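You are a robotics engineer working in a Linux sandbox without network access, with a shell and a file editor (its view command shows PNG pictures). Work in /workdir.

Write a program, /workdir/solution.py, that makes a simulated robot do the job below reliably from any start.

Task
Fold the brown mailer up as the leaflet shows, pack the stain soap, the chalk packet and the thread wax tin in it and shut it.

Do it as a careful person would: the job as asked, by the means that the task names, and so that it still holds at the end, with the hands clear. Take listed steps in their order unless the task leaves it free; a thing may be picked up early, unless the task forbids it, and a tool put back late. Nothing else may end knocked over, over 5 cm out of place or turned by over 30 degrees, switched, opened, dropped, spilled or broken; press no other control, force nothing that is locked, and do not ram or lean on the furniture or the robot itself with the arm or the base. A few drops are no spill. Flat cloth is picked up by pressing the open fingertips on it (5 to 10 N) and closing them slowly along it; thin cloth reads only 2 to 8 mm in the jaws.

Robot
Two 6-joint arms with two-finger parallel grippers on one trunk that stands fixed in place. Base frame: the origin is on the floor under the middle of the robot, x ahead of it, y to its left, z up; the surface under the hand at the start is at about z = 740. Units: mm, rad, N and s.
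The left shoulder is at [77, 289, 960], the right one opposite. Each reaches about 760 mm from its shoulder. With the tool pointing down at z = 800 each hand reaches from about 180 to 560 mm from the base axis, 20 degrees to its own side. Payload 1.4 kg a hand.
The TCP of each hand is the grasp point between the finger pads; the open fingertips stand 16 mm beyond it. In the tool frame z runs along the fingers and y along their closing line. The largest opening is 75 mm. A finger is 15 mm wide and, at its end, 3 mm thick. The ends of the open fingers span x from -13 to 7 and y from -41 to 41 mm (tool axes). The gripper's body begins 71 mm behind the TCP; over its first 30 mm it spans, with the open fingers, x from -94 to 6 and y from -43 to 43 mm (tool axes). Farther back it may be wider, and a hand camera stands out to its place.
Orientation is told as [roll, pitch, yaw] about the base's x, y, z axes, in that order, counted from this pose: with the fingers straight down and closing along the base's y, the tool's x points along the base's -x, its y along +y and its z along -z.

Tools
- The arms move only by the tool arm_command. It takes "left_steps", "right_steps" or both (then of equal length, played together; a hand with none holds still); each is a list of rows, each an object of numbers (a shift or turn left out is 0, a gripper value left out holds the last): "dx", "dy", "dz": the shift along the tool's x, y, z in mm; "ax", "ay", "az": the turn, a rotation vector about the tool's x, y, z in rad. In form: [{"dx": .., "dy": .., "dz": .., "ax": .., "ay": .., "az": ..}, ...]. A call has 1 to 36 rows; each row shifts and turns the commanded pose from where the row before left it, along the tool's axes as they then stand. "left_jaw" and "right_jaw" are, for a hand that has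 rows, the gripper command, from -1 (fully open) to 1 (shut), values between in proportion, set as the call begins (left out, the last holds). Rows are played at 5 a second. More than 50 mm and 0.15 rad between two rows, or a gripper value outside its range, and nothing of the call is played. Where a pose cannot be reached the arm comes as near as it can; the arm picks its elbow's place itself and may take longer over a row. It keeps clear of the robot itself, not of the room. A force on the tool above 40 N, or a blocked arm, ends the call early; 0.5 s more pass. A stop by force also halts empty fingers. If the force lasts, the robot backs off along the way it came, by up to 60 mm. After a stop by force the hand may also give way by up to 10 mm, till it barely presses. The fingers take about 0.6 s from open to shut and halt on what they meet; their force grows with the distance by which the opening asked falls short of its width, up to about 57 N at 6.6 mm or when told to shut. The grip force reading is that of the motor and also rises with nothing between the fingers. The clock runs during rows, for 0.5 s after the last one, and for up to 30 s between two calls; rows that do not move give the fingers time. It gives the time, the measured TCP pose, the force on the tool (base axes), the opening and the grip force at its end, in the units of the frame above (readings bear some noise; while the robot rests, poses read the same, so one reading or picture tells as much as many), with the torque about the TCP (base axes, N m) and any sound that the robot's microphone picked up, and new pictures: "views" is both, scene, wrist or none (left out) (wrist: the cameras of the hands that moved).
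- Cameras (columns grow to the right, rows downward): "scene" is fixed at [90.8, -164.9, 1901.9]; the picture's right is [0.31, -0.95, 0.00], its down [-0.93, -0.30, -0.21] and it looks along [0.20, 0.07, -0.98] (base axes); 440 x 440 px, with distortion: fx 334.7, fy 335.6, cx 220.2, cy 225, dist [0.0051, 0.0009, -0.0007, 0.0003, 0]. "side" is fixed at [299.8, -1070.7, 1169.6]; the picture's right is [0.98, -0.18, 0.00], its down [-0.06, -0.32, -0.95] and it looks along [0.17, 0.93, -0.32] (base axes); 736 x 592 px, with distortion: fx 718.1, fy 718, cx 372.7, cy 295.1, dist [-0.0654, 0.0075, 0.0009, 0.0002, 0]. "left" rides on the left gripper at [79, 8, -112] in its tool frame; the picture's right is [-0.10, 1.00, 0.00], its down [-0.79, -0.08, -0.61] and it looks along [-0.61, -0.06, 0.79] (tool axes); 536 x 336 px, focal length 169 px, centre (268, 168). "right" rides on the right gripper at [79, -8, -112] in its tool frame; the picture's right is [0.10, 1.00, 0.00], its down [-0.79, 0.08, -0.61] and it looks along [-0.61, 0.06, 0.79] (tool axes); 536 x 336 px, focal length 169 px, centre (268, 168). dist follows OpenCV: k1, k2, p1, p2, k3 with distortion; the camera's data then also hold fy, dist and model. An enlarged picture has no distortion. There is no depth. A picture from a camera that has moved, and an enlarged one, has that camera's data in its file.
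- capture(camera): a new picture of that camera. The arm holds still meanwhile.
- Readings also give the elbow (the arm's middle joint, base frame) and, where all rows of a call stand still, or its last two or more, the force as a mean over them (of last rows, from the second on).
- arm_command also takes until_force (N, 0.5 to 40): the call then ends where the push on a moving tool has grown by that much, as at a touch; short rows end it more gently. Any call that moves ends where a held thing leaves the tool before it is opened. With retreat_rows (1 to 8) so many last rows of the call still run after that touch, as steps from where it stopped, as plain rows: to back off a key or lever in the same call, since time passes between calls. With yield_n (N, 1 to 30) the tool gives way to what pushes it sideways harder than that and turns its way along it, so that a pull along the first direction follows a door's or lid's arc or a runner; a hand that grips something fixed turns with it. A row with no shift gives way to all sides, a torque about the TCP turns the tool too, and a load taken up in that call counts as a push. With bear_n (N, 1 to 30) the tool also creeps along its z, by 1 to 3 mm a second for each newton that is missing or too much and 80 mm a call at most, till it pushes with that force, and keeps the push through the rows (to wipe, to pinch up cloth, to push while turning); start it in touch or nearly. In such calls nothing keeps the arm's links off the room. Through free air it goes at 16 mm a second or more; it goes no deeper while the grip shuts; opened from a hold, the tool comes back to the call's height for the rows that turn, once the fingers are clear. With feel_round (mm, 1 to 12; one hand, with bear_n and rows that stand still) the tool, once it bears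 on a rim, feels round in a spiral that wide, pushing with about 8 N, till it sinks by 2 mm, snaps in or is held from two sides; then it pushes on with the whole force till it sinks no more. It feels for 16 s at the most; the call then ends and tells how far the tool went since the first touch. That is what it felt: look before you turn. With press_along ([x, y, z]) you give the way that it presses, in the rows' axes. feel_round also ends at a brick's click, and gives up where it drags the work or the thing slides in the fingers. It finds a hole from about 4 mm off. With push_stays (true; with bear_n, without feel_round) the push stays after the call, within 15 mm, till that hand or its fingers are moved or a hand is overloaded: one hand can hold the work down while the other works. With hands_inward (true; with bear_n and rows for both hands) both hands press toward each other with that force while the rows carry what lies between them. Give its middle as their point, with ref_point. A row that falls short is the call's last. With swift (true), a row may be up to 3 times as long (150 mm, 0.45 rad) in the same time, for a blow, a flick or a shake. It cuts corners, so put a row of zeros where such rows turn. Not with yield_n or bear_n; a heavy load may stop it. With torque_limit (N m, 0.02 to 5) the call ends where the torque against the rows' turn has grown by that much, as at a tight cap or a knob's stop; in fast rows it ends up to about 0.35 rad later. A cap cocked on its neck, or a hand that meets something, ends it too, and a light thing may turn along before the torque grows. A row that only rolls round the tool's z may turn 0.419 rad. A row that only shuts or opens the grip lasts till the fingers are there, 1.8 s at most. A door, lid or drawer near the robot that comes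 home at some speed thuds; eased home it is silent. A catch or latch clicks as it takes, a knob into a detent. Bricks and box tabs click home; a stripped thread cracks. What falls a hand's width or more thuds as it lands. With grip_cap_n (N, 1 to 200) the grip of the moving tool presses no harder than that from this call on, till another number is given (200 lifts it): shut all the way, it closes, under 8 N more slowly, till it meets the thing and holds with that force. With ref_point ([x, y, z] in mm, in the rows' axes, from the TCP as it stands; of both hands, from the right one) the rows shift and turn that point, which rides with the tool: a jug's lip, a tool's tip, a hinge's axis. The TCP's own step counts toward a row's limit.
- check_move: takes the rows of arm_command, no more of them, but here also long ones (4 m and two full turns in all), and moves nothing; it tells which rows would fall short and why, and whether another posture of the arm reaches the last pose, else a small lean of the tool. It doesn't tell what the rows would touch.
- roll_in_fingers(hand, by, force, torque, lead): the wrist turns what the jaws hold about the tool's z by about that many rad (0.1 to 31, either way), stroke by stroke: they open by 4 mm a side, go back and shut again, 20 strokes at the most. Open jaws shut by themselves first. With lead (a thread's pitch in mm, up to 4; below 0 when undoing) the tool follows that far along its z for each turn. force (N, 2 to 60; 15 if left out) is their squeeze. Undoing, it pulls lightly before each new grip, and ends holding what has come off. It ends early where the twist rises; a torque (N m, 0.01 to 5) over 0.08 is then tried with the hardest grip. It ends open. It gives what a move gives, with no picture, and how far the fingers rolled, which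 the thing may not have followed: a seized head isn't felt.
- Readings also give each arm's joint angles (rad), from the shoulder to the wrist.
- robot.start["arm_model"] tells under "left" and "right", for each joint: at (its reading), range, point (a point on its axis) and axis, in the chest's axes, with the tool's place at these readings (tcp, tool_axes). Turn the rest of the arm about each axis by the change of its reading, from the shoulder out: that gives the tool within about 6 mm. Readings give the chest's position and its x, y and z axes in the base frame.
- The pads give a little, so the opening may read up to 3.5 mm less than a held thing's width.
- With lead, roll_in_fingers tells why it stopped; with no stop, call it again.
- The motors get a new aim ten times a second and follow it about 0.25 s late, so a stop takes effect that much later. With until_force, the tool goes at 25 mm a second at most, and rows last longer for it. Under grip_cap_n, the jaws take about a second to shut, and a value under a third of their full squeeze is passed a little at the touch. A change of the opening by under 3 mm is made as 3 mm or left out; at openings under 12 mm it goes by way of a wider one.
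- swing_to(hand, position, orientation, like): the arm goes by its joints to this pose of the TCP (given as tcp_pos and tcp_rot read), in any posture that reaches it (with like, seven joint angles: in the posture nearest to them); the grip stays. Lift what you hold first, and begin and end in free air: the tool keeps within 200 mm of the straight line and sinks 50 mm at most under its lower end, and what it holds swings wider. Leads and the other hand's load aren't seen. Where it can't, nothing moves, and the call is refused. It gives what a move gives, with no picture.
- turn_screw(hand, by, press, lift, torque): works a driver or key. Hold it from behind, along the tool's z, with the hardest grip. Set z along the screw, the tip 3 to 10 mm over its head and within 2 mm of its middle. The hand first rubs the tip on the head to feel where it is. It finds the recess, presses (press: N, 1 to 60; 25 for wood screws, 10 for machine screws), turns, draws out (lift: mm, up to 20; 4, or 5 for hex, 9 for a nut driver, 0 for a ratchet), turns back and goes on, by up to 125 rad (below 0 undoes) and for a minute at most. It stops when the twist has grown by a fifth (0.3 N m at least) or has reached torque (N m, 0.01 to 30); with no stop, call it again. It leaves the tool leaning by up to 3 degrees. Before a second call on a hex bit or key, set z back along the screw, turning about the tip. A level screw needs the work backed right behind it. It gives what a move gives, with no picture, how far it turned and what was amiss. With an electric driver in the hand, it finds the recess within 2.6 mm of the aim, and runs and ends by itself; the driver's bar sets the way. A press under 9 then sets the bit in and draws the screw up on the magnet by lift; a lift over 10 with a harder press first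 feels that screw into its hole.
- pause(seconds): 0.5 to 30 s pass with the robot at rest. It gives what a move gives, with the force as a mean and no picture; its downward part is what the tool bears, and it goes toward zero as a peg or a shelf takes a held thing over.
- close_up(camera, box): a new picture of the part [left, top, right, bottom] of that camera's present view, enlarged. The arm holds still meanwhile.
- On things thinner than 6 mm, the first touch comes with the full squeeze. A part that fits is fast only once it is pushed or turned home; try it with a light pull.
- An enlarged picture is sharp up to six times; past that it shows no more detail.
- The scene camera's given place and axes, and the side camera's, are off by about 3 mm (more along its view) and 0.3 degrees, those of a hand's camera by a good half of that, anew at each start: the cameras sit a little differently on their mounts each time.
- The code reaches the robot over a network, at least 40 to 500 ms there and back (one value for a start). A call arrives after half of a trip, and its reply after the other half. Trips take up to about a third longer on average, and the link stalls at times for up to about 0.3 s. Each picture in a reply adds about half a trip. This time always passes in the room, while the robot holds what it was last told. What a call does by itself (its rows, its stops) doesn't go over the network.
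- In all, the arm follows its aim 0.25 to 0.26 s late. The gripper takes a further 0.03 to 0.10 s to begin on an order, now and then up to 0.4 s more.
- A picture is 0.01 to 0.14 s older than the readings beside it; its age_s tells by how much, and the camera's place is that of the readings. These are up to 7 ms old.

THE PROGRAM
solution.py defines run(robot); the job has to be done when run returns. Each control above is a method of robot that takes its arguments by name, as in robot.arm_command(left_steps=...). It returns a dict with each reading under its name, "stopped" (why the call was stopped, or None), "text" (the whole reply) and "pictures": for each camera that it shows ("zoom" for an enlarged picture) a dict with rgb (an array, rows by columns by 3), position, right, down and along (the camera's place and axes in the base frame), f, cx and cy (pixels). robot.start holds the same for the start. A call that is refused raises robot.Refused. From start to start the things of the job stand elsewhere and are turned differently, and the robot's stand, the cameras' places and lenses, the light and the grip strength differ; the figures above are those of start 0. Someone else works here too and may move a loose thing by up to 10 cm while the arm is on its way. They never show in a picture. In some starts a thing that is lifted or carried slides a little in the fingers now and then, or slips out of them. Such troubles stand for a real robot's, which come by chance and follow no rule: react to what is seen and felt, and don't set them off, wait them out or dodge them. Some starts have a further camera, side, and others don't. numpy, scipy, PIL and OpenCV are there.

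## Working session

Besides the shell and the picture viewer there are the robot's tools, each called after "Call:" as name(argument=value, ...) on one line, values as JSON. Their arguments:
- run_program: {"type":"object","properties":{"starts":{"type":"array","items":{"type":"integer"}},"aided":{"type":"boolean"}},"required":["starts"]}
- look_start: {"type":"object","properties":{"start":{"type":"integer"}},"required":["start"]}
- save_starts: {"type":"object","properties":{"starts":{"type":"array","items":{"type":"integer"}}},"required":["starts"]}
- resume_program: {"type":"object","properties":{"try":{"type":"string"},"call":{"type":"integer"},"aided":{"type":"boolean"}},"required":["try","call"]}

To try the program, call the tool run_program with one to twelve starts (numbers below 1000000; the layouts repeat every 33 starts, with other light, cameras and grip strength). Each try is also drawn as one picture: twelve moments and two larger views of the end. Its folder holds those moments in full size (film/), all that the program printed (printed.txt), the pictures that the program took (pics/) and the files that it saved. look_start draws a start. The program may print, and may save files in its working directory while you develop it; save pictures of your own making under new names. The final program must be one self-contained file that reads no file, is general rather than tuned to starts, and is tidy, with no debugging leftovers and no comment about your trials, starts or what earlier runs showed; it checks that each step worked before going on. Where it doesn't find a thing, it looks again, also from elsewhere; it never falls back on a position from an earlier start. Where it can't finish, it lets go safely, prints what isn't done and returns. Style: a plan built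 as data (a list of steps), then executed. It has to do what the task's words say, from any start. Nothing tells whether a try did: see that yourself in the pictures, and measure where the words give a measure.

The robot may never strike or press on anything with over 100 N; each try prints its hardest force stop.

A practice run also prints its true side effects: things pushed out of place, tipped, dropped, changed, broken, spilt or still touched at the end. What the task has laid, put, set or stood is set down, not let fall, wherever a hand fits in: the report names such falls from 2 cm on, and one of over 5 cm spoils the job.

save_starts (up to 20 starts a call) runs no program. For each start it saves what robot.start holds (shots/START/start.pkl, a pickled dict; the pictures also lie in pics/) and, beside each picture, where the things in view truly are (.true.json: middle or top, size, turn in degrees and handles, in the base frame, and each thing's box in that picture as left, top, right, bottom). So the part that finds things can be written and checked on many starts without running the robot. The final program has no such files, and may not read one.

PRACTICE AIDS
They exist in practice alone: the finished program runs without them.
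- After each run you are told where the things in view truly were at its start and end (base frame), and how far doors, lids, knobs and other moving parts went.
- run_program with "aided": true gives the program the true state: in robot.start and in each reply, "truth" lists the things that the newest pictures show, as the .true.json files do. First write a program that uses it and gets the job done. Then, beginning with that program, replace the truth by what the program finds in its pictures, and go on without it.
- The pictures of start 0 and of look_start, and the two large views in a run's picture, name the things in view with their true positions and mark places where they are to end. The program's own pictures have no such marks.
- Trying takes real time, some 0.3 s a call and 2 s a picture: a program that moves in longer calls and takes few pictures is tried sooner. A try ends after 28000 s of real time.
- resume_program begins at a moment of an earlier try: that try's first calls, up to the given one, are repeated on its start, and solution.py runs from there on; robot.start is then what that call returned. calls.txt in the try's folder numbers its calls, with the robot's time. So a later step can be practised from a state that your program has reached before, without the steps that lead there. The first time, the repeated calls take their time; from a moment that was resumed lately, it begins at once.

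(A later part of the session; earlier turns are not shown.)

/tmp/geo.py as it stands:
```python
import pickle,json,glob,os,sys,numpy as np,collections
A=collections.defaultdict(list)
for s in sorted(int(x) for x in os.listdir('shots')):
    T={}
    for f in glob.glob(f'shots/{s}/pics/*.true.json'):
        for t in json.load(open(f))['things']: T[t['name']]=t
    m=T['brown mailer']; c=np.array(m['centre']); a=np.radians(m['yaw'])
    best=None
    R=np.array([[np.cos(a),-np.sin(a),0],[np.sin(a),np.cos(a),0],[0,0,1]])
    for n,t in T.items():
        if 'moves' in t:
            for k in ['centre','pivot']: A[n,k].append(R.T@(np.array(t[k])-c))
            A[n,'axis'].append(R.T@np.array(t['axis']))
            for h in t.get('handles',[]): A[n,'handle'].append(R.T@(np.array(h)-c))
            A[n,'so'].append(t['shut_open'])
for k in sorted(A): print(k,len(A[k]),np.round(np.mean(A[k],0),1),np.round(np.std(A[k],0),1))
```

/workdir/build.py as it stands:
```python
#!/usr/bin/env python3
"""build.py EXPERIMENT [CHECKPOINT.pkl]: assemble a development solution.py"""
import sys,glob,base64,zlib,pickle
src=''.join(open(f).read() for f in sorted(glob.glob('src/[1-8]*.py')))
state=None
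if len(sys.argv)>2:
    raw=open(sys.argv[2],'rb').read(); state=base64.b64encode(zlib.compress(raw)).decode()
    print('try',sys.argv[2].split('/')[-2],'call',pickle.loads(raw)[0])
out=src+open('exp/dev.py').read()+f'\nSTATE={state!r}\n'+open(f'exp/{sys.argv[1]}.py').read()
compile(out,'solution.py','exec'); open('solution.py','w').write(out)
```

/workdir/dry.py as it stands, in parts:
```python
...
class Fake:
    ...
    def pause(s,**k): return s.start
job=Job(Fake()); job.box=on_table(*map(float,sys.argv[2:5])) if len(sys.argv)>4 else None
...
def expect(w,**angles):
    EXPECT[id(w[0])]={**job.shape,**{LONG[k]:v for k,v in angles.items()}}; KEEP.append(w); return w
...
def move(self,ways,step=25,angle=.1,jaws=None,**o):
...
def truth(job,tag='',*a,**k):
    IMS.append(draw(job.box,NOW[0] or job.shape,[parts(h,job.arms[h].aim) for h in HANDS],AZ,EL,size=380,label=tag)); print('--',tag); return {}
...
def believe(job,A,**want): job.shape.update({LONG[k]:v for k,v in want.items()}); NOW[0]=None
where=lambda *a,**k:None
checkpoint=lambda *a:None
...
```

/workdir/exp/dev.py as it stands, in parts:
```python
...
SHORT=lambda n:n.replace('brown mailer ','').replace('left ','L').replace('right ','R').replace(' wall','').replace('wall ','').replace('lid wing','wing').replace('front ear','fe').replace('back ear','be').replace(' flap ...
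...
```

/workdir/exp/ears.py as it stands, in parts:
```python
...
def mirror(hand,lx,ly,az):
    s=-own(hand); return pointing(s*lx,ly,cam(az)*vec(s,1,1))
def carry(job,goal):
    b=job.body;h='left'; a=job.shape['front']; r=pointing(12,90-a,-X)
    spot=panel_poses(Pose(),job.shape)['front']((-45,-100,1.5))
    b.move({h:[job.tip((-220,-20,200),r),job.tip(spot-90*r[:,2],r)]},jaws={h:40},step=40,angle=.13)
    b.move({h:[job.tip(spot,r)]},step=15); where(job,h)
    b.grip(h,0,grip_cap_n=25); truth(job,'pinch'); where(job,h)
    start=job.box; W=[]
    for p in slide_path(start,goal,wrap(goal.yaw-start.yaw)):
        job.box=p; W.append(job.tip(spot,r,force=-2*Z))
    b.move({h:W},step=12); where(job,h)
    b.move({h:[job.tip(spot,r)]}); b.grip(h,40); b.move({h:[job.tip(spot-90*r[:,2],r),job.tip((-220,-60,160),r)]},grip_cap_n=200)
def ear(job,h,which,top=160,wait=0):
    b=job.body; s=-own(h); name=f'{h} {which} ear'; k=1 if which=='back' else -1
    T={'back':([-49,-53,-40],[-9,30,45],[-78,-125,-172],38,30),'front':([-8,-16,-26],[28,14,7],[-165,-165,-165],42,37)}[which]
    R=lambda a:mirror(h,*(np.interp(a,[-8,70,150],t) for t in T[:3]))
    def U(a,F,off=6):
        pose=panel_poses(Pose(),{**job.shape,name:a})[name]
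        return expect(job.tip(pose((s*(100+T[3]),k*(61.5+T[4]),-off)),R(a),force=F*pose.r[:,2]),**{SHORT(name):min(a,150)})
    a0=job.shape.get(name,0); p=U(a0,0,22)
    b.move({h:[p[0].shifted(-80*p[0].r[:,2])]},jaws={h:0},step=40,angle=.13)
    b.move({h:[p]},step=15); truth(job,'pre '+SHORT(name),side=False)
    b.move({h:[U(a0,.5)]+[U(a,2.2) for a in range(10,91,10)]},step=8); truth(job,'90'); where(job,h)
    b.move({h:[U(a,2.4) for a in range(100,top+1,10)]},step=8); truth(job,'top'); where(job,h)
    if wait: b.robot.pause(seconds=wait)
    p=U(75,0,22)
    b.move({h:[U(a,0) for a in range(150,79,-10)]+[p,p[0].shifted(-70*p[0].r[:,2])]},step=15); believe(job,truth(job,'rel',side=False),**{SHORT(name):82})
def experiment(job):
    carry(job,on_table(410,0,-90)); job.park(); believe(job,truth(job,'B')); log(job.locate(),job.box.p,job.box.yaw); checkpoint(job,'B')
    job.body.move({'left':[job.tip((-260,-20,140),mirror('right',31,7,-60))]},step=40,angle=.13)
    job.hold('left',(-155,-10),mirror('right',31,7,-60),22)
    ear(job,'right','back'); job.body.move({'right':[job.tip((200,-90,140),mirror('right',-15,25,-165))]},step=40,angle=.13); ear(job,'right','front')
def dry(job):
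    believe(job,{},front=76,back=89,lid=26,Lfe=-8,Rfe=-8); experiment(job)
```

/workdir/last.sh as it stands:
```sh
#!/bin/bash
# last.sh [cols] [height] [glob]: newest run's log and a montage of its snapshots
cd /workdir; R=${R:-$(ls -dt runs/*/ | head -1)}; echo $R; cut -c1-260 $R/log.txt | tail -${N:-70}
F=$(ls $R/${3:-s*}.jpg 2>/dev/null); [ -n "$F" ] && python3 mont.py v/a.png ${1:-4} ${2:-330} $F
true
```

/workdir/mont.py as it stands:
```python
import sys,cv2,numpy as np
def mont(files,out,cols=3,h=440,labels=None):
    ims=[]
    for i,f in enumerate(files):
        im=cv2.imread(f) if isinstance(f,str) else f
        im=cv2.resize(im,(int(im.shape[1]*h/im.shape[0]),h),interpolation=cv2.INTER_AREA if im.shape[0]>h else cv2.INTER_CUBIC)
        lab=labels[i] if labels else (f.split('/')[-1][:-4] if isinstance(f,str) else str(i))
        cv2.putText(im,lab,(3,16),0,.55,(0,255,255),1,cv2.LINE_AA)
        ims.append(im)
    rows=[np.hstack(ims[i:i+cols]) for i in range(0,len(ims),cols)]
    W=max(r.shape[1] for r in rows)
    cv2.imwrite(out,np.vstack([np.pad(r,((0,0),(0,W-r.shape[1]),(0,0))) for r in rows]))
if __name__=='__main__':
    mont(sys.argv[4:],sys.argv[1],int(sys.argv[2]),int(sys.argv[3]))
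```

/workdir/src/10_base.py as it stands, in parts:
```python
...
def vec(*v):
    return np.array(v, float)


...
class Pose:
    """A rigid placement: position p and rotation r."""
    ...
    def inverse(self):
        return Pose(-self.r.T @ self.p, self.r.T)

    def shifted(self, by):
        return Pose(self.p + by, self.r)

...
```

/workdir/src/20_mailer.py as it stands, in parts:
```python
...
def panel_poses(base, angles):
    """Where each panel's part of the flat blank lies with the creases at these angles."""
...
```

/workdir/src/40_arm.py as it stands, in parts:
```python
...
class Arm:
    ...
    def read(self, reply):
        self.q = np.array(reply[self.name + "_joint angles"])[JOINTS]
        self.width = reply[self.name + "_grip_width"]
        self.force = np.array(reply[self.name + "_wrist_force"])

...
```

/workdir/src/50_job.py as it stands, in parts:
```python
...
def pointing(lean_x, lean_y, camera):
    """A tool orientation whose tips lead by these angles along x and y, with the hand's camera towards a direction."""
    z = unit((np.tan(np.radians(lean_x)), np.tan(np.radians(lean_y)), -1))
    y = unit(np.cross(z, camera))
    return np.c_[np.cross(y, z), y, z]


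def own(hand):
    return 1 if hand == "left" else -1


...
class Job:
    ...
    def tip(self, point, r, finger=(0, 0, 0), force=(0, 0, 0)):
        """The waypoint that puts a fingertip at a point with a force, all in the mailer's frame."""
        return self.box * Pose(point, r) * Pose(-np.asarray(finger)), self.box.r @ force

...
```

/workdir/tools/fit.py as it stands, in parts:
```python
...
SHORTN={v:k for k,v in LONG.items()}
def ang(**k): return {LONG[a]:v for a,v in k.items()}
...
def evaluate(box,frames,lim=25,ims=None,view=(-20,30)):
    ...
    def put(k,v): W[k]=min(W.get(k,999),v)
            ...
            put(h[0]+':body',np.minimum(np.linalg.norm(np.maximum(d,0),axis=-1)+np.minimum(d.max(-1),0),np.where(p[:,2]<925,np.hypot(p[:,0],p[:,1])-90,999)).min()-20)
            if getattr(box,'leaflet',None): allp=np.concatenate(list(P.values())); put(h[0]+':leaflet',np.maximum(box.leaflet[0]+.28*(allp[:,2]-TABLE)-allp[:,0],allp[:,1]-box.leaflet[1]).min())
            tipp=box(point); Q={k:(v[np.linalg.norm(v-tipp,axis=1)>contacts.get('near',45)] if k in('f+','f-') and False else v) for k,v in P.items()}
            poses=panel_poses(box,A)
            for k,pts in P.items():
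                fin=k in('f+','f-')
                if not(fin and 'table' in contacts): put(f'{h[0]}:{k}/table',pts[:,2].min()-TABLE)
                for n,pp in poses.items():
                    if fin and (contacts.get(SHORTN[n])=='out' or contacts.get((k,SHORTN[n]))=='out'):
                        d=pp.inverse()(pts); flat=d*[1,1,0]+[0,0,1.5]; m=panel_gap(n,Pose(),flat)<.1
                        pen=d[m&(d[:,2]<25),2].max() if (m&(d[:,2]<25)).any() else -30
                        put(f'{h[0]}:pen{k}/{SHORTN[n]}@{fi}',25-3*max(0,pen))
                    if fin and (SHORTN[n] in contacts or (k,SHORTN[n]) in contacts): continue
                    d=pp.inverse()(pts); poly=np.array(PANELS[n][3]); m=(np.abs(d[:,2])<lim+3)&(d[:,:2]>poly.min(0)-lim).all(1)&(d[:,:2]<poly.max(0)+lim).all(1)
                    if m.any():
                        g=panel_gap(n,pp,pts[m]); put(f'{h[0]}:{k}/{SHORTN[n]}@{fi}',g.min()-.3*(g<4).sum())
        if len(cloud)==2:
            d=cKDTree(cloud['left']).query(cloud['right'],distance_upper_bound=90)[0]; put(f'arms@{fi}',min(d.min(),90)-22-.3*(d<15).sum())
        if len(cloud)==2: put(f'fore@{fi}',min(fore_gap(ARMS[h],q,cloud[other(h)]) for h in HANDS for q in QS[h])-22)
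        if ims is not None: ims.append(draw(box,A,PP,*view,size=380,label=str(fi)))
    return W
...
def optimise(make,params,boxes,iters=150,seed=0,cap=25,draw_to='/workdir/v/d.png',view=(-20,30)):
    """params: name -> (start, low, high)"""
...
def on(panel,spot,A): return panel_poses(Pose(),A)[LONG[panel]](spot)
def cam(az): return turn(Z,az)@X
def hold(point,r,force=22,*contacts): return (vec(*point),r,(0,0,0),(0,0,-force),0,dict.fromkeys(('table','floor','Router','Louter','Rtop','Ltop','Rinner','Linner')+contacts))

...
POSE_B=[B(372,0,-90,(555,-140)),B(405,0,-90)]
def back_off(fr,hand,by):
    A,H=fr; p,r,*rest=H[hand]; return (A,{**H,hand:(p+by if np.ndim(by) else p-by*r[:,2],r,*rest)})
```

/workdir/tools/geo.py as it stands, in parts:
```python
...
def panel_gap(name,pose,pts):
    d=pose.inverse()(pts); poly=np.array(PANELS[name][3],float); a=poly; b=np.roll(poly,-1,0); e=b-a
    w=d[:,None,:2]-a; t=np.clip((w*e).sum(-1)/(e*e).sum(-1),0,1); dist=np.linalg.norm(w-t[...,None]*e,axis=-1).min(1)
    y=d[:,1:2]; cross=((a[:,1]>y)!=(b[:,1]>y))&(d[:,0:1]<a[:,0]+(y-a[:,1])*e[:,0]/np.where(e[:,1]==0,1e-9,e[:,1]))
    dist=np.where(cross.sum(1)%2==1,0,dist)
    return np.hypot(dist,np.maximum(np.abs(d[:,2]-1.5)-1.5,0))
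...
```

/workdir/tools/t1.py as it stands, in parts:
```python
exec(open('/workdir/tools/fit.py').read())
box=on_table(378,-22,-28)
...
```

```bash
cd /workdir && python3 - <<'E'
s=open('exp/ears.py').read()
i=s.index('def ear(')
s=s[:i]+'''def ear(job,h,which,top=160,wait=0):
    b=job.body; s=-own(h); name=f'{h} {which} ear'; k=1 if which=='back' else -1
    T={'back':([-40,-44,-48],[3,32,48],[-177,-177,-177],38,34),'front':([-29,-40,-24],[18,17,5],[-178,-170,-163],46,39)}[which]
    R=lambda a:mirror(h,*(np.interp(a,[-8,70,150],t) for t in T[:3]))
    def U(a,F,off=6):
        pose=panel_poses(Pose(),{**job.shape,name:a})[name]
        return expect(job.tip(pose((s*(100+T[3]),k*(61.5+T[4]),-off)),R(a),force=F*pose.r[:,2]),**{SHORT(name):min(a,150)})
    a0=job.shape.get(name,0); p=U(a0,0,20)
    b.move({h:[p[0].shifted(job.box.r@vec(s*50,0,25))]},jaws={h:0},step=40,angle=.13)
    b.move({h:[p]},step=15); truth(job,'pre '+SHORT(name),side=False)
    b.move({h:[U(a0,.5)]+[U(a,2.2) for a in range(10,91,10)]},step=8); truth(job,'90'); where(job,h)
    b.move({h:[U(a,2.4) for a in range(100,top+1,10)]},step=8); truth(job,'top'); where(job,h)
    if wait: b.robot.pause(seconds=wait)
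    p=U(75,0,22)
    b.move({h:[U(a,0) for a in range(150,79,-10)]+[p,p[0].shifted(-50*p[0].r[:,2])]},step=15); believe(job,truth(job,'rel',side=False),**{SHORT(name):82})
def experiment(job):
    job.body.move({'left':[job.tip((-260,-20,140),mirror('right',31,7,-60))]},step=40,angle=.13)
    job.hold('left',(-155,-10),mirror('right',31,7,-60),22)
    ear(job,'right','back'); job.body.move({'right':[job.tip((200,-90,140),mirror('right',-15,25,-165))]},step=40,angle=.13); ear(job,'right','front')
    checkpoint(job,'Rears')
def dry(job):
    believe(job,{},front=76,back=89,lid=26,Lfe=-8,Rfe=-8); experiment(job)
'''
open('exp/ears.py','w').write(s)
E
./dry.py ears 408 -3 -90 && ./build.py ears runs/038_start14/ck_B.pkl
```

```text
          l arms 548 body 114 J 17 | 
          l arms 544 body 114 J 42 | 
          l arms 525 body 114 J 57 | l:f+/Louter=0 l:f+/Ltop=5 l:f-/Louter=0
          r arms 362 body 130 J 16 | 
          r arms 310 body 131 J 31 | l:f+/Ltop=5
-- pre Rbe
          r arms 259 body 131 J 24 | l:f+/Ltop=5 r:f+/Rbe=1 r:f-/Rbe=0
-- 90
          r arms 227 body 126 J 18 | l:f+/Ltop=5 r:f+/Rbe=0 r:f-/Rbe=0
-- top
          r arms 231 body 123 J 19 | l:f+/Ltop=5 r:f+/Rbe=1 r:f-/Rbe=1
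-- rel
          r arms 333 body 106 J 28 | 
          r arms 336 body 102 J 21 | 
          r arms 286 body 81 J 18 | l:f+/Ltop=5
-- pre Rfe
          r arms 261 body 96 J 22 | l:f+/Ltop=5 r:f+/Rfe=0 r:f-/Rfe=1
-- 90
          r arms 202 body 131 J 23 | l:f+/Ltop=5 r:f+/Rfe=0 r:f-/Rfe=0
-- top
          r arms 209 body 131 J 23 | l:f+/Ltop=5 r:f+/Rfe=1 r:f-/Rfe=0
-- rel
try 038_start14 call 115
```

Call:
resume_program(try="038_start14", call=115, aided=true)

```text
start 14: the program ran to its end; ended at 344 s after 26 calls; force stops 0; side effects: order box left side is still touched; picture: runs/039_start14/film.png
truly, at the start (base frame, mm): brown mailer middle [464.0, -52.0, 741.0], turned 4.0 degrees; stain soap middle [251.0, 278.0, 749.0], turned -108.0 degrees; brown mailer inside top [464.0, -48.0, 743.0], turned 4.0 degrees; chalk packet middle [346.0, 364.0, 748.0], turned -63.0 degrees; thread wax tin middle [315.0, -324.0, 748.0], turned 17.0 degrees; brown mailer left lid wing middle [334.0, 131.0, 741.0], turned to 0.0 degrees (shut 90.0, open 0.0); brown mailer left front ear middle [343.0, -154.0, 741.0], turned to -0.0 degrees (shut 90.0, open 0.0); brown mailer left back ear middle [331.0, 35.0, 741.0], turned to 0.0 degrees (shut 90.0, open 0.0); brown mailer left wall top middle [288.0, -63.0, 741.0], turned to 0.0 degrees (shut 90.0, open 0.0); brown mailer left outer wall middle [326.0, -60.0, 741.0], turned to 0.0 degrees (shut 90.0, open 0.0); brown mailer left inner wall middle [251.0, -65.0, 741.0], turned to 0.0 degrees (shut 90.0, open 0.0); brown mailer lid middle [452.0, 138.0, 741.0], turned to -0.0 degrees (shut 90.0, open 0.0); brown mailer tuck flap middle [446.0, 229.0, 741.0], turned to -0.0 degrees (shut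 90.0, open 0.0); brown mailer back wall middle [458.0, 44.0, 741.0], turned to -0.0 degrees (shut 90.0, open 0.0); brown mailer front wall middle [470.0, -147.0, 741.0], turned to 0.0 degrees (shut 90.0, open 0.0); brown mailer right lid wing middle [570.0, 146.0, 741.0], turned to 0.0 degrees (shut 90.0, open 0.0)
truly, at the end (base frame, mm): brown mailer middle [416.0, 0.0, 742.0], turned -88.0 degrees; stain soap middle [251.0, 278.0, 749.0], turned -108.0 degrees; brown mailer inside top [420.0, 0.0, 743.0], turned -88.0 degrees; chalk packet middle [346.0, 364.0, 748.0], turned -63.0 degrees; thread wax tin middle [315.0, -324.0, 748.0], turned 17.0 degrees; brown mailer left wall top middle [409.0, 176.0, 741.0], turned to 1.3 degrees (shut 90.0, open 0.0); brown mailer left outer wall middle [410.0, 138.0, 741.0], turned to -0.1 degrees (shut 90.0, open 0.0); brown mailer left inner wall middle [407.0, 213.0, 742.0], turned to -0.0 degrees (shut 90.0, open 0.0); brown mailer left front ear middle [343.0, 124.0, 774.0], turned to -8.1 degrees (shut 90.0, open 0.0); brown mailer right front ear middle [358.0, -130.0, 775.0], turned to 1.9 degrees (shut 90.0, open 0.0); brown mailer left back ear middle [476.0, 130.0, 775.0], turned to -5.4 degrees (shut 90.0, open 0.0); brown mailer right wall top middle [423.0, -176.0, 742.0], turned to 1.1 degrees (shut 90.0, open 0.0); brown mailer right lid wing middle [456.0, -116.0, 864.0], turned to 12.9 degrees (shut 90.0, open 0.0); brown mailer right inner wall middle [425.0, -213.0, 743.0], turned to 1.2 degrees (shut 90.0, open 0.0); brown mailer right outer wall middle [422.0, -138.0, 742.0], turned to -0.0 degrees (shut 90.0, open 0.0); brown mailer left lid wing middle [452.0, 119.0, 866.0], turned to 0.0 degrees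 (shut 90.0, open 0.0)
truly, parts that move: brown mailer left lid wing turns from 90 (shut) to 0 (open) degrees: 0 at the start, 0 to 0 on the way, 0 at the end; brown mailer left front ear turns from 90 (shut) to 0 (open) degrees: -0 at the start, -8.2 to -0 on the way, -8.1 at the end; brown mailer left back ear turns from 90 (shut) to 0 (open) degrees: 0 at the start, -5.4 to 0 on the way, -5.4 at the end; brown mailer left wall top turns from 90 (shut) to 0 (open) degrees: 0 at the start, 0 to 1.3 on the way, 1.3 at the end; brown mailer left outer wall turns from 90 (shut) to 0 (open) degrees: 0 at the start, -0.1 to 0.6 on the way, -0.1 at the end; brown mailer left inner wall turns from 90 (shut) to 0 (open) degrees: 0 at the start, 0 to 0 on the way, -0 at the end; brown mailer lid turns from 90 (shut) to 0 (open) degrees: -0 at the start, -0 to 26.2 on the way, 26 at the end; brown mailer tuck flap turns from 90 (shut) to 0 (open) degrees: -0 at the start, -0 to 1.3 on the way, 1.3 at the end
```

```bash
cd /workdir && ./last.sh 4 330
```

```text
runs/039_start14/
[121] pre Rbe: Lfe=-8 Lbe=-5 Rbe=-5 Ltop=1 Rtop=-1 | ? front,back,Rfe,lid,tuck | ([408.0, -3.0, 742.0], -90.0, 0)
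[124] 90: Lfe=-8 Rfe=-8 Lbe=-5 Rbe=1 Ltop=1 Rtop=1 | ? front,back,Rinner,lid,tuck | ([407.0, -3.0, 742.0], -90.0, 0)
     r tip [105.4  26.2  47.4] miss [-2.1  2.2 11.3] read [-2.1 -1.8 -3.9] felt [-3.4  1.7 -1.9] w 0.0
[127] top: back=110 Lfe=-8 Lbe=-5 Rbe=7 Louter=1 Ltop=1 Router=-1 Rtop=1 Rwing=30 | ? front,Rfe,Rinner,lid,tuck | ([418.0, 1.0, 743.0], -87.0, 1)
     r tip [93.8 74.1 62.3] miss [26.9 32.2 26.6] read [-15.1   4.2  -8.1] felt [-15.8  10.8  -9.2] w 0.0
[129] rel: Lfe=-8 Rfe=-8 Lbe=-5 Rbe=1 Ltop=1 Rtop=1 Rinner=1 Rwing=13 | ? front,back,lid,Lwing,tuck | ([415.0, 0.0, 742.0], -88.0, 0)
[133] pre Rfe: front=76 Lfe=-8 Rfe=-8 Lbe=-5 Ltop=1 Rtop=1 Rinner=1 | ? back,Rbe,lid,Rwing,tuck | ([415.0, 0.0, 742.0], -88.0, 0)
[136] 90: front=115 Lfe=-8 Rfe=7 Lbe=-5 Rbe=1 Ltop=1 Router=-2 Rtop=1 Rwing=13 | ? back,Rinner,lid,Lwing,tuck | ([415.0, 0.0, 742.0], -88.0, 0)
     r tip [102.  -32.3  57.1] miss [-5.5 -5.7  6.4] read [-0.9  2.2  2.3] felt [-1.7  1.2 -1.9] w 0.0
[139] top: front=99 Lfe=-8 Rfe=3 Lbe=-5 Ltop=1 Rtop=1 Rwing=13 | ? back,Rbe,Rinner,lid,tuck | ([415.0, 0.0, 741.0], -88.0, 0)
     r tip [ 61.1 -69.1  41.3] miss [  1.7 -20.   -3.6] read [ 0.8 -4.5  2.5] felt [-1.3  0.1 -2.1] w 0.0
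[141] rel: Lfe=-8 Rfe=2 Lbe=-5 Ltop=1 Rtop=1 Rinner=1 Rwing=13 | ? front,back,Rbe,lid,tuck | ([416.0, 0.0, 742.0], -88.0, 0)
checkpoint Rears at call 141
```

View /workdir/v/a.png

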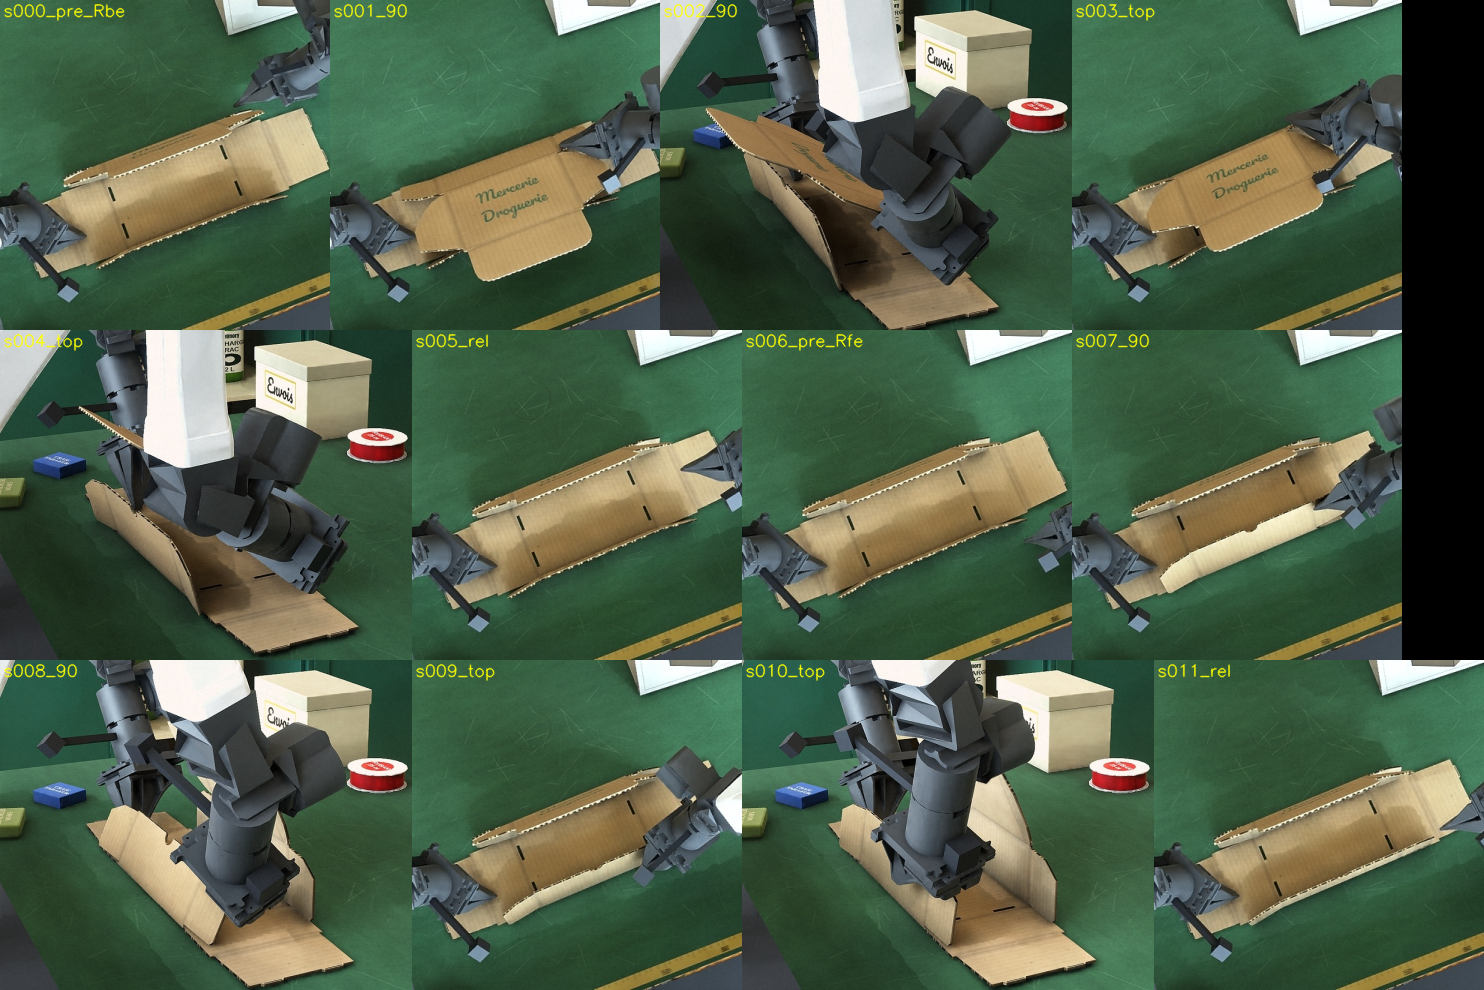

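```bash
cd /workdir && cat tools/geo.py tools/off.py && cat src/30_vision.py
```

```text
# offline geometry of the hands, for clearance checks and drawings
def _box(x,y,h,d=8):
    g=[np.linspace(a,b,max(2,int(abs(b-a)/d)+2)) for a,b in (x,y,h)]
    P=np.stack(np.meshgrid(*g,indexing='ij'),-1); m=np.ones(P.shape[:3],bool); m[1:-1,1:-1,1:-1]=False
    return P[m]*[1,1,-1]
def _cyl(a,b,r,d=9):
    a,b=np.array(a,float),np.array(b,float);w=unit(b-a);u=unit(np.cross(w,X if abs(w[0])<.9 else Y));v=np.cross(w,u)
    t=np.linspace(0,2*np.pi,max(6,int(6.28*r/d)),endpoint=False);ring=np.cos(t)[:,None]*u+np.sin(t)[:,None]*v
    return np.concatenate([a+(b-a)*s+ring*r for s in np.linspace(0,1,int(np.linalg.norm(b-a)/d)+2)]+[a+ring*r/2,b+ring*r/2])
def _finger():
    P=[]
    for h in list(np.arange(0,30,2.))+list(np.arange(30,76,4.)):
        lo=np.interp(h,[0,54,60,64,76],[-6,-55,-72,-94,-94]); t=np.interp(h,[0,22,70,76],[2.5,7,23,24])
        for x in np.linspace(lo,6,max(3,int((6-lo)/4))):
            P+=[(x,0,-h),(x,t*np.interp(x,[-94,-20,6],[.45,1,1]),-h)]
        for y in np.linspace(0,t,max(2,int(t/3)))[1:-1]: P+=[(6,y,-h)]
    return np.array(P)
FINGER=_finger()
PLATE=np.concatenate([_box((-84,9),(-43,43),(87,105)),_box((-42,6),(-30,30),(76,87)),_box((-88,-67),(-20,20),(105,130)),_cyl((-44,0,-105),(-44,0,-212),29)])
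def hand_points(arm,q,opening):
    tip,P,A=arm.chain(q); s=1 if arm.name=='left' else -1
    cam=np.concatenate([_cyl((-15,0,-143),(92,0,-143),7),_box((72,102),(-14+8*s,14+8*s),(120,152))])
    f=FINGER+[0,opening/2,0]
    w=tip((-44,0,-182)); out=A[4]*np.sign(A[4]@(P[4]-w)); out=-out if (P[4]-w)@(tip.p-P[0])*0<0 else out
    parts={'f+':tip(f),'f-':tip(f*[1,-1,1]),'body':tip(PLATE),'cam':tip(cam),
      'j5':_cyl(w+out*30,w+out*98,31),'j4':_cyl(P[3]-A[3]*38,P[3]+A[3]*38,34),'link':_cyl(P[3],w+out*65,26),'fore':_cyl(P[2]+(P[3]-P[2])*.3+np.cross(unit(P[3]-P[2]),A[3])*35*np.sign(np.cross(P[3]-P[2],A[3])[2]),P[3],34,14)}
    return parts
def panel_gap(name,pose,pts):
    d=pose.inverse()(pts); poly=np.array(PANELS[name][3],float); a=poly; b=np.roll(poly,-1,0); e=b-a
    w=d[:,None,:2]-a; t=np.clip((w*e).sum(-1)/(e*e).sum(-1),0,1); dist=np.linalg.norm(w-t[...,None]*e,axis=-1).min(1)
    y=d[:,1:2]; cross=((a[:,1]>y)!=(b[:,1]>y))&(d[:,0:1]<a[:,0]+(y-a[:,1])*e[:,0]/np.where(e[:,1]==0,1e-9,e[:,1]))
    dist=np.where(cross.sum(1)%2==1,0,dist)
    return np.hypot(dist,np.maximum(np.abs(d[:,2]-1.5)-1.5,0))
def clearances(parts,box,angles,limit=15):
    out={}; poses=panel_poses(box,angles)
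    for k,pts in parts.items():
        for n,p in poses.items():
            d=p.inverse()(pts); poly=np.array(PANELS[n][3]); m=(np.abs(d[:,2])<limit+3)&(d[:,:2]>poly.min(0)-limit).all(1)&(d[:,:2]<poly.max(0)+limit).all(1)
            if m.any():
                g=panel_gap(n,p,pts[m]).min()
                if g<limit: out[k,n]=g
        z=pts[:,2].min()-TABLE
        if z<limit: out[k,'table']=z
    return out
def draw(box,angles,hands,az=-20,el=30,size=420,span=620,label='',centre=(0,10,90)):
    e=turn(Z,box.yaw-90+az)@turn(Y,-el)@X; r=unit(np.cross(Z,e)); u=np.cross(e,r); c=box(centre); k=size/span
    pr=lambda p:np.stack([size/2+k*(p-c)@r,size/2-k*(p-c)@u],-1); im=np.full((size,size,3),235,np.uint8); zb=np.full((size,size),-1e9)
    yy,xx=np.mgrid[:size,:size]; base=c+((xx-size/2)/k)[...,None]*r+((size/2-yy)/k)[...,None]*u
    for n,p in panel_poses(box,angles).items():
        P=p(np.c_[np.array(PANELS[n][3]),np.full(len(PANELS[n][3]),1.5)]); m=np.zeros((size,size),np.uint8); q=np.round(pr(P)).astype(np.int32)
        cv2.fillPoly(m,[q],1); cv2.polylines(m,[q],True,2); nn=p.r[:,2]; den=nn@e; z=((P[0]-base)@nn)/(den if abs(den)>.02 else .02); ok=(m>0)&(z>zb); zb[ok]=z[ok]
        im[ok]=np.array([110,160,200])*(.6+.4*abs(nn@unit(e+Z+r*.5))); im[ok&(m==2)]=40
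    for j,parts in enumerate(hands):
        for n,pts in parts.items():
            q=np.round(pr(pts)).astype(int); z=(pts-c)@e; col={'f':(0,0,200),'b':(60,60,60),'c':(200,0,0),'j':(0,130,0),'l':(0,130,130)}[n[0]] if n!='fore' else (170,170,170)
            for dx,dy in ((0,0),(1,0),(0,1),(1,1)):
                a=q+[dx,dy]; ok=((a>=0)&(a<size)).all(1); a,zz=a[ok],z[ok]; ok=zz>zb[a[:,1],a[:,0]]; im[a[ok,1],a[ok,0]]=col
    cv2.putText(im,label,(3,14),0,.45,(0,0,0),1,cv2.LINE_AA); return im

from scipy.spatial import cKDTree
def self_gaps(arms,qs,opening={'left':40,'right':40}):
    a,b=(np.concatenate([v[::2] for v in hand_points(arms[h],qs[h],opening[h]).values()]) for h in HANDS); out=[min(cKDTree(a).query(b)[0].min(),fore_gap(arms['left'],qs['left'],b),fore_gap(arms['right'],qs['right'],a))]
    for p in (a,b):
        d=np.stack([p[:,0]-135,np.abs(p[:,1])-470,np.maximum(875-p[:,2],p[:,2]-925)],-1)
        out.append(np.minimum(np.linalg.norm(np.maximum(d,0),axis=-1),np.where(p[:,2]<925,np.hypot(p[:,0],p[:,1])-90,999)).min())
    return np.array(out)

def fore_gap(arm,q,pts):
    P=arm.chain(q)[1]; e=P[3]-P[2]; t=np.clip((pts-P[2])@e/(e@e),0,.8)
    return np.linalg.norm(pts-P[2]-t[:,None]*e,axis=1).min()-65
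import glob,pickle,sys
exec(''.join(open(f).read() for f in sorted(glob.glob('/workdir/src/[1-8]*.py'))))
np.set_printoptions(precision=1,suppress=True,linewidth=200)
def log(*a): print(*a)
def start(n): return pickle.load(open(f'/workdir/shots/{n}/start.pkl','rb'))


# ---------------------------------------------------------------- pictures

class View:
    """A picture with its camera."""

    def __init__(self, picture, pose=None):
        self.rgb = picture["rgb"]
        self.focal = vec(picture["f"], picture.get("fy", picture["f"]))
        self.centre = vec(picture["cx"], picture["cy"]) - 0.5
        self.dist = picture.get("dist")
        u, _, v = np.linalg.svd(np.array([picture[k] for k in ("right", "down", "along")], float).T)
        self.pose = pose or Pose(picture["position"], u @ v)
        self.smooth = cv2.GaussianBlur(self.rgb.astype(np.float32), (0, 0), 0.7)

    def project(self, points, pose=None):
        d = (pose or self.pose).inverse()(points)
        xy = d[..., :2] / np.maximum(d[..., 2:], 1)
        if self.dist is not None:
            k1, k2, p1, p2, k3 = self.dist
            x, y = xy[..., 0], xy[..., 1]
            r2 = np.minimum(x * x + y * y, 2)
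            k = 1 + k1 * r2 + k2 * r2 ** 2 + k3 * r2 ** 3
            xy = np.stack([x * k + 2 * p1 * x * y + p2 * (r2 + 2 * x * x),
                           y * k + p1 * (r2 + 2 * y * y) + 2 * p2 * x * y], -1)
        return xy * self.focal + self.centre

    def inside(self, uv, margin=4):
        h, w = self.rgb.shape[:2]
        return ((uv > margin) & (uv < vec(w, h) - 1 - margin)).all(-1)

    def sample(self, uv, image=None):
        uv = uv.astype(np.float32)
        return cv2.remap(self.smooth if image is None else image, uv[..., 0], uv[..., 1], cv2.INTER_LINEAR)


def chroma(rgb):
    """Log ratios of red and of blue to green."""
    logs = np.log(rgb + 4.0)
    return logs[..., 0] - logs[..., 1], logs[..., 2] - logs[..., 1]


def is_card(rgb):
    red, blue = chroma(rgb)
    return (red > -0.03) & (red < 0.36) & (blue < -0.12) & (blue > -0.6) & (rgb[..., 1] > 28)


def is_cloth(rgb):
    red, blue = chroma(rgb)
    return (red < -0.25) & (blue < -0.1) & (red < blue)


class TableMap:
    """A picture laid out on a level plane; rows run along x and columns along y."""

    def __init__(self, view, height, cell, low=(60, -760), high=(1000, 760)):
        self.cell, self.low = cell, vec(*low)
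        xs, ys = np.meshgrid(*(np.arange(a, b, cell) for a, b in zip(low, high)), indexing="ij")
        self.points = np.stack([xs, ys, np.full_like(xs, height)], -1).astype(float)
        uv = view.project(self.points)
        self.rgb, self.seen = view.sample(uv), view.inside(uv, 1)

    def cells(self, points):
        """(column, row) of points."""
        return ((np.asarray(points)[..., :2] - self.low) / self.cell)[..., ::-1]


def search_blank(view):
    """The rough pose of the flat blank, and the share of it that is seen as card."""
    plan = TableMap(view, TABLE + CARD, 5.0)
    card = is_card(plan.rgb) & plan.seen
    evidence = np.pad(card - 1.0 * (is_cloth(plan.rgb) & plan.seen), 75).astype(np.float32)
    best = (-np.inf, None, 0)
    for yaw in range(0, 360, 4):
        shape = np.zeros((151, 151), np.uint8)
        for panel in PANELS.values():
            corners = np.array(panel[3]) @ turn(Z, yaw)[:2, :2].T / plan.cell + 75
            cv2.fillPoly(shape, [np.round(corners[:, ::-1] * 16).astype(np.int32)], 1, shift=4)
        template = 2.0 * shape - cv2.dilate(shape, np.ones((9, 9), np.uint8))
        _, score, _, (col, row) = cv2.minMaxLoc(cv2.matchTemplate(evidence, template.astype(np.float32), cv2.TM_CCORR))
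        if score > best[0]:
            share = (evidence[row:row + 151, col:col + 151][shape > 0] > 0).mean()
            best = (score, on_table(*plan.points[row, col, :2], yaw), share)
    return best[1:]


def image_normals(view, points, normals, tangents):
    uv = view.project(points)
    t = view.project(points + tangents) - uv
    n = np.stack([-t[:, 1], t[:, 0]], 1) / (np.linalg.norm(t, axis=1)[:, None] + 1e-9)
    return uv, n * np.sign(((view.project(points + normals) - uv) * n).sum(1))[:, None]


def peak_offsets(strength, steps):
    """Place and height of each row's peak."""
    i = np.clip(strength.argmax(1), 1, strength.shape[1] - 2)
    a, b, c = (strength[np.arange(len(i)), i + k] for k in (-1, 0, 1))
    return steps[i] + (steps[1] - steps[0]) * np.clip(0.5 * (a - c) / np.minimum(a - 2 * b + c, -1e-3), -1, 1), b


def fit_to_blank(view, blank, reach, spread=(15, 0.1)):
    """Move the view's camera till the flat blank's rim lies on its picture.

    Returns the number of rim points that agree and the information matrix of the camera's pose.
    """
    points, normals = blank(BLANK_RIM[0]), BLANK_RIM[1] @ blank.r.T
    start, scale = view.pose, np.repeat(spread, 3)
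    for span in [r for r in (25, 18, 12, 8, 5, 3, 2, 2) if r <= reach]:
        uv, n = image_normals(view, points, normals, np.cross(normals, Z))
        steps = np.arange(-span - 3, span + 3.01, 0.5)
        profile = view.sample(uv[:, None] + steps[None, :, None] * n[:, None])
        border = is_card(profile[:, :-12]) & is_cloth(profile[:, 12:])
        offset, height = peak_offsets((profile[:, 5:-7, 0] - profile[:, 7:-5, 0]) * border, steps[6:-6])
        ok = (height > 5) & view.inside(uv) & (view.pose.inverse()(points)[:, 2] > 20)
        found = (uv + offset[:, None] * n)[ok]

        def misses(twist):
            pose = view.pose.nudged(twist)
            return np.r_[((view.project(points[ok], pose) - found) * n[ok]).sum(1), start.twist_to(pose) / scale]

        fit = least_squares(misses, np.zeros(6), loss="cauchy", f_scale=max(0.4, span / 5),
                            x_scale=np.repeat((300, 1), 3))
        view.pose = view.pose.nudged(fit.x)
    return int((np.abs(fit.fun[:-6]) < 0.6).sum()), fit.jac.T @ fit.jac


RIMS = {name: rim_samples(panel[3], 5) for name, panel in PANELS.items()}


def corners(name, pose, height):
    return pose([(x, y, height) for x, y in PANELS[name][3]])


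def silhouette(view, poses):
    mask = np.zeros(view.rgb.shape[:2], np.uint8)
    for name, pose in poses.items():
        for height in (0, CARD / 2, CARD):
            uv = np.clip(view.project(corners(name, pose, height)), -4000, 4000)
            cv2.fillPoly(mask, [np.round(uv * 16).astype(np.int32)], 1, shift=4)
    return mask


def outline_points(view, poses):
    """The points of the panels' rims that bound the mailer's picture: panel -> (points, picture normals)."""
    mask, found = silhouette(view, poses), {}
    for name, (points, normals) in RIMS.items():
        pose = poses[name]
        uv, n = image_normals(view, pose(points), normals @ pose.r.T, np.cross(normals, Z) @ pose.r.T)
        upper = view.project(pose(points + CARD * Z))
        top = ((upper - uv) * n).sum(1) > 0
        uv = np.where(top[:, None], upper, uv)
        free = view.inside(uv) & ~view.sample(uv[:, None] + vec(2.5, 5)[:, None] * n[:, None], mask).any(1)
        if free.any():
            found[name] = ((points + top[:, None] * CARD * Z)[free], n[free])
    return found


def border_offsets(view, uv, n, span):
    """How far along the normals card meets cloth, and where it does so at all."""
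    steps = np.arange(-span - 3, span + 3.01, 0.5)
    profile = view.sample(uv[:, None] + steps[None, :, None] * n[:, None])
    border = is_card(profile[:, :-12]) & is_cloth(profile[:, 12:])
    offset, height = peak_offsets((profile[:, 5:-7, 0] - profile[:, 7:-5, 0]) * border, steps[6:-6])
    return offset, (height > 5) & view.inside(uv)


def fit_mailer(view, box, angles, loose=(), reach=18):
    """Move the mailer, and turn its loose creases, till its outline lies on the picture."""
    def state(x):
        return on_table(*x[:3]), {**angles, **dict(zip(loose, x[3:]))}

    x = first = np.r_[box.p[:2], box.yaw, [angles.get(name, 0) for name in loose]]
    for span in [r for r in (40, 28, 18, 12, 8, 5, 3, 2) if r <= reach]:
        rim = outline_points(view, panel_poses(*state(x)))
        n = np.concatenate([normals for _, normals in rim.values()])

        def places(x):
            poses = panel_poses(*state(x))
            return view.project(np.concatenate([poses[name](points) for name, (points, _) in rim.items()]))

        uv = places(x)
        offset, ok = border_offsets(view, uv, n, span)
        found = uv + offset[:, None] * n
        fit = least_squares(lambda x: np.r_[((places(x) - found) * n).sum(1)[ok], (x - first) / 20], x,
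                            loss="cauchy", f_scale=max(0.5, span / 5), max_nfev=8)
        x = fit.x
    return (*state(x), (np.abs(fit.fun[:ok.sum()]) < 1).sum() / len(ok))
```

```bash
cd /workdir && python3 - <<'E'
s=open('tools/fit.py').read()
s=s.replace("""                    if fin and (SHORTN[n] in contacts""","""                    if fin and contacts.get(SHORTN[n])=='tip':
                        d=pp.inverse()(pts); m=(panel_gap(n,Pose(),d*[1,1,0]+[0,0,1.5])<2.5)&(d[:,2]<25); far=np.linalg.norm(pts-pose(finger),axis=1)
                        if m.any():
                            lead=(d[:,2]+.07*far)[m]; touch=lead>lead.max()-1
                            put(f'{h[0]}:far/{SHORTN[n]}@{fi}',25-1.5*max(0,np.abs(d[m][touch,1]).max()-61.5-contacts['low']))
                    if fin and (SHORTN[n] in contacts""")
open('tools/fit.py','w').write(s)
E
cat > tools/o2.py <<'E'
exec(open('/workdir/tools/fit.py').read())
import sys
H=hold((-155,-10,3),pointing(31,7,cam(-60)),20)
def make(a0,a1,a2,b0,b1,b2,c0,c1,c2,rad,z):
    F=[]
    for a in (-8,30,70,110,145):
        A=ang(**S,**{E:a}); I=lambda *v:np.interp(a,[-8,70,150],v)
        F.append((A,{'left':H,'right':(on(E,(100+rad,k*(61.5+z),-7),A),pointing(I(a0,a1,a2),I(b0,b1,b2),cam(I(c0,c1,c2))),(0,0,0),(0,0,0),0,{E:'tip','low':[22,24,30,30,30][len(F)],'Router':1,'floor':1,'table':1})}))
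        p,r=F[-1][1]['right'][:2]
    return F+[back_off(F[0],'right',vec(10,k*15,0))]
if sys.argv[1]=='b':
  S=dict(front=78,back=86,lid=26); E='Rbe'; k=1
  for c in ((-170,-170,-170),(-90,-150,-200),(-80,-100,-120)):
    optimise(make,dict(a0=(-38,-50,0),a1=(-40,-50,0),a2=(-35,-50,20),b0=(0,-25,30),b1=(25,-10,45),b2=(42,0,50),c0=(c[0],-260,20),c1=(c[1],-260,20),c2=(c[2],-260,20),rad=(48,42,50),z=(14,13,17)),POSE_B,iters=300,view=(30,35),draw_to='/workdir/v/d.png')
else:
  S=dict(front=78,back=86,lid=26,Rbe=80); E='Rfe'; k=-1
  for c in ((-170,-170,-170),(-240,-200,-170)):
   optimise(make,dict(a0=(-20,-50,20),a1=(-25,-50,20),a2=(-25,-50,20),b0=(25,-10,40),b1=(14,-10,45),b2=(0,-20,40),c0=(c[0],-260,20),c1=(c[1],-260,20),c2=(c[2],-260,20),rad=(46,42,50),z=(14,13,17)),POSE_B,iters=400,view=(30,35),draw_to='/workdir/v/e.png')
E
(time python3 tools/o2.py b) 2>&1 | grep -v '^$' > v/ob.txt & (python3 tools/o2.py f > v/of.txt 2>&1); wait; cat v/ob.txt v/of.txt
```

```text
{'a0': -48, 'a1': -43, 'a2': -31, 'b0': 30, 'b1': 22, 'b2': 36, 'c0': -129, 'c1': -126, 'c2': -166, 'rad': 49, 'z': 13} 
   0|r:body/Rwing@4=14 1|r:body/Rwing@4=14 1|r:body/Rfe@4=14 0|r:body/Rfe@4=14 1|r:j5/Rwing@4=15 0|r:j5/Rwing@4=15 1|r:body/Rfe@3=16 0|r:body/Rfe@3=16
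{'a0': -49, 'a1': -50, 'a2': -50, 'b0': 19, 'b1': 45, 'b2': 50, 'c0': -72, 'c1': -108, 'c2': -133, 'rad': 47, 'z': 15} 
   1|r:body/Rwing@4=12 0|r:body/Rwing@4=12 0|r:body/Rfe@3=12 1|r:body/Rfe@3=12 0|r:body/Rfe@4=14 1|r:body/Rfe@4=14 1|r:cam/front@4=21 0|r:cam/front@4=21
{'a0': -48, 'a1': -50, 'a2': -50, 'b0': 15, 'b1': 37, 'b2': 47, 'c0': -72, 'c1': -99, 'c2': -145, 'rad': 48, 'z': 14} 
   0|r:body/Rfe@4=15 1|r:body/Rfe@4=15 1|r:body/Rwing@4=15 0|r:body/Rwing@4=15 0|r:body/Rinner@4=17 1|r:body/Rinner@4=17 0|r:body/Rfe@3=18 1|r:body/Rfe@3=18
real	2m54.747s
user	2m53.635s
sys	0m0.180s
{'a0': -50, 'a1': -50, 'a2': -37, 'b0': 29, 'b1': 40, 'b2': -5, 'c0': -104, 'c1': -123, 'c2': -167, 'rad': 42, 'z': 16} 
   1|r:f+/Rinner@4=16 1|r:f-/Rinner@4=16 0|r:f+/Rinner@4=16 0|r:f-/Rinner@4=16 0|r:j5/Rwing@4=16 1|r:f+/Rtop@4=16 1|r:f-/Rtop@4=16 0|r:f+/Rtop@4=16
{'a0': -48, 'a1': -27, 'a2': -47, 'b0': -7, 'b1': 45, 'b2': 26, 'c0': -89, 'c1': -98, 'c2': -99, 'rad': 46, 'z': 17} 
   1|r:f-/front@4=15 0|r:f-/front@4=15 1|r:f+/Rbe@4=15 1|r:f-/Rbe@4=15 0|r:f+/Rbe@4=15 0|r:f-/Rbe@4=15 1|r:f+/front@4=16 0|r:f+/front@4=16
```

```bash
cd /workdir && python3 - <<'E'
s=open('tools/fit.py').read()
s=s.replace("if fin and (contacts.get(SHORTN[n])=='out' or","if fin and (contacts.get(SHORTN[n]) in('out','tip') or")
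open('tools/fit.py','w').write(s)
s=open('tools/o2.py').read()
s=s.replace("'Router':1,","'Router':1,'Rtop':1,'Rinner':1,").replace("[22,24,30,30,30]","[22,26,35,45,55]")
s=s.replace("((-170,-170,-170),(-90,-150,-200),(-80,-100,-120))","((-80,-120,-165),)").replace("b0=(0,-25,30)","b0=(-3,-15,5)").replace("a0=(-38,-50,0)","a0=(-45,-50,0)")
s=s.replace("((-170,-170,-170),(-240,-200,-170))","((-170,-170,-165),)").replace("a0=(-20,-50,20),a1=(-25,-50,20),a2=(-25,-50,20),b0=(25,-10,40)","a0=(-10,-30,20),a1=(-18,-35,20),a2=(-25,-40,20),b0=(26,10,40)").replace("-260,20","-220,-60").replace('iters=400','iters=300')
open('tools/o2.py','w').write(s)
E
(python3 tools/o2.py b) > v/ob.txt 2>&1 & (python3 tools/o2.py f > v/of.txt 2>&1); wait; cat v/ob.txt v/of.txt; python3 -c "
import cv2,numpy as np
a,b=cv2.imread('v/d.png'),cv2.imread('v/e.png'); cv2.imwrite('v/a.png',np.vstack([np.hstack([x[:380],x[380:,:380]]) for x in (a,b)]))"
```

```text
{'a0': -45, 'a1': -40, 'a2': -40, 'b0': 0, 'b1': 29, 'b2': 32, 'c0': -193, 'c1': -140, 'c2': -166, 'rad': 50, 'z': 17} 
   1|r:joint=11 0|r:joint=11 1|r:body/Rwing@4=11 0|r:body/Rwing@4=11 1|r:body/table=13 0|r:body/table=13 0|r:j5/Rwing@4=14 0|r:body/Rfe@3=14
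{'a0': -30, 'a1': -35, 'a2': -40, 'b0': 10, 'b1': 10, 'b2': 1, 'c0': -152, 'c1': -178, 'c2': -167, 'rad': 45, 'z': 13} 
   0|r:far/Rfe@0=-13 1|r:far/Rfe@0=-13 0|r:far/Rfe@1=-0 1|r:far/Rfe@1=-0 0|r:penf+/Rfe@0=7 1|r:penf+/Rfe@0=7 0|r:j5/Rwing@4=16 1|r:j5/Rwing@4=18
```

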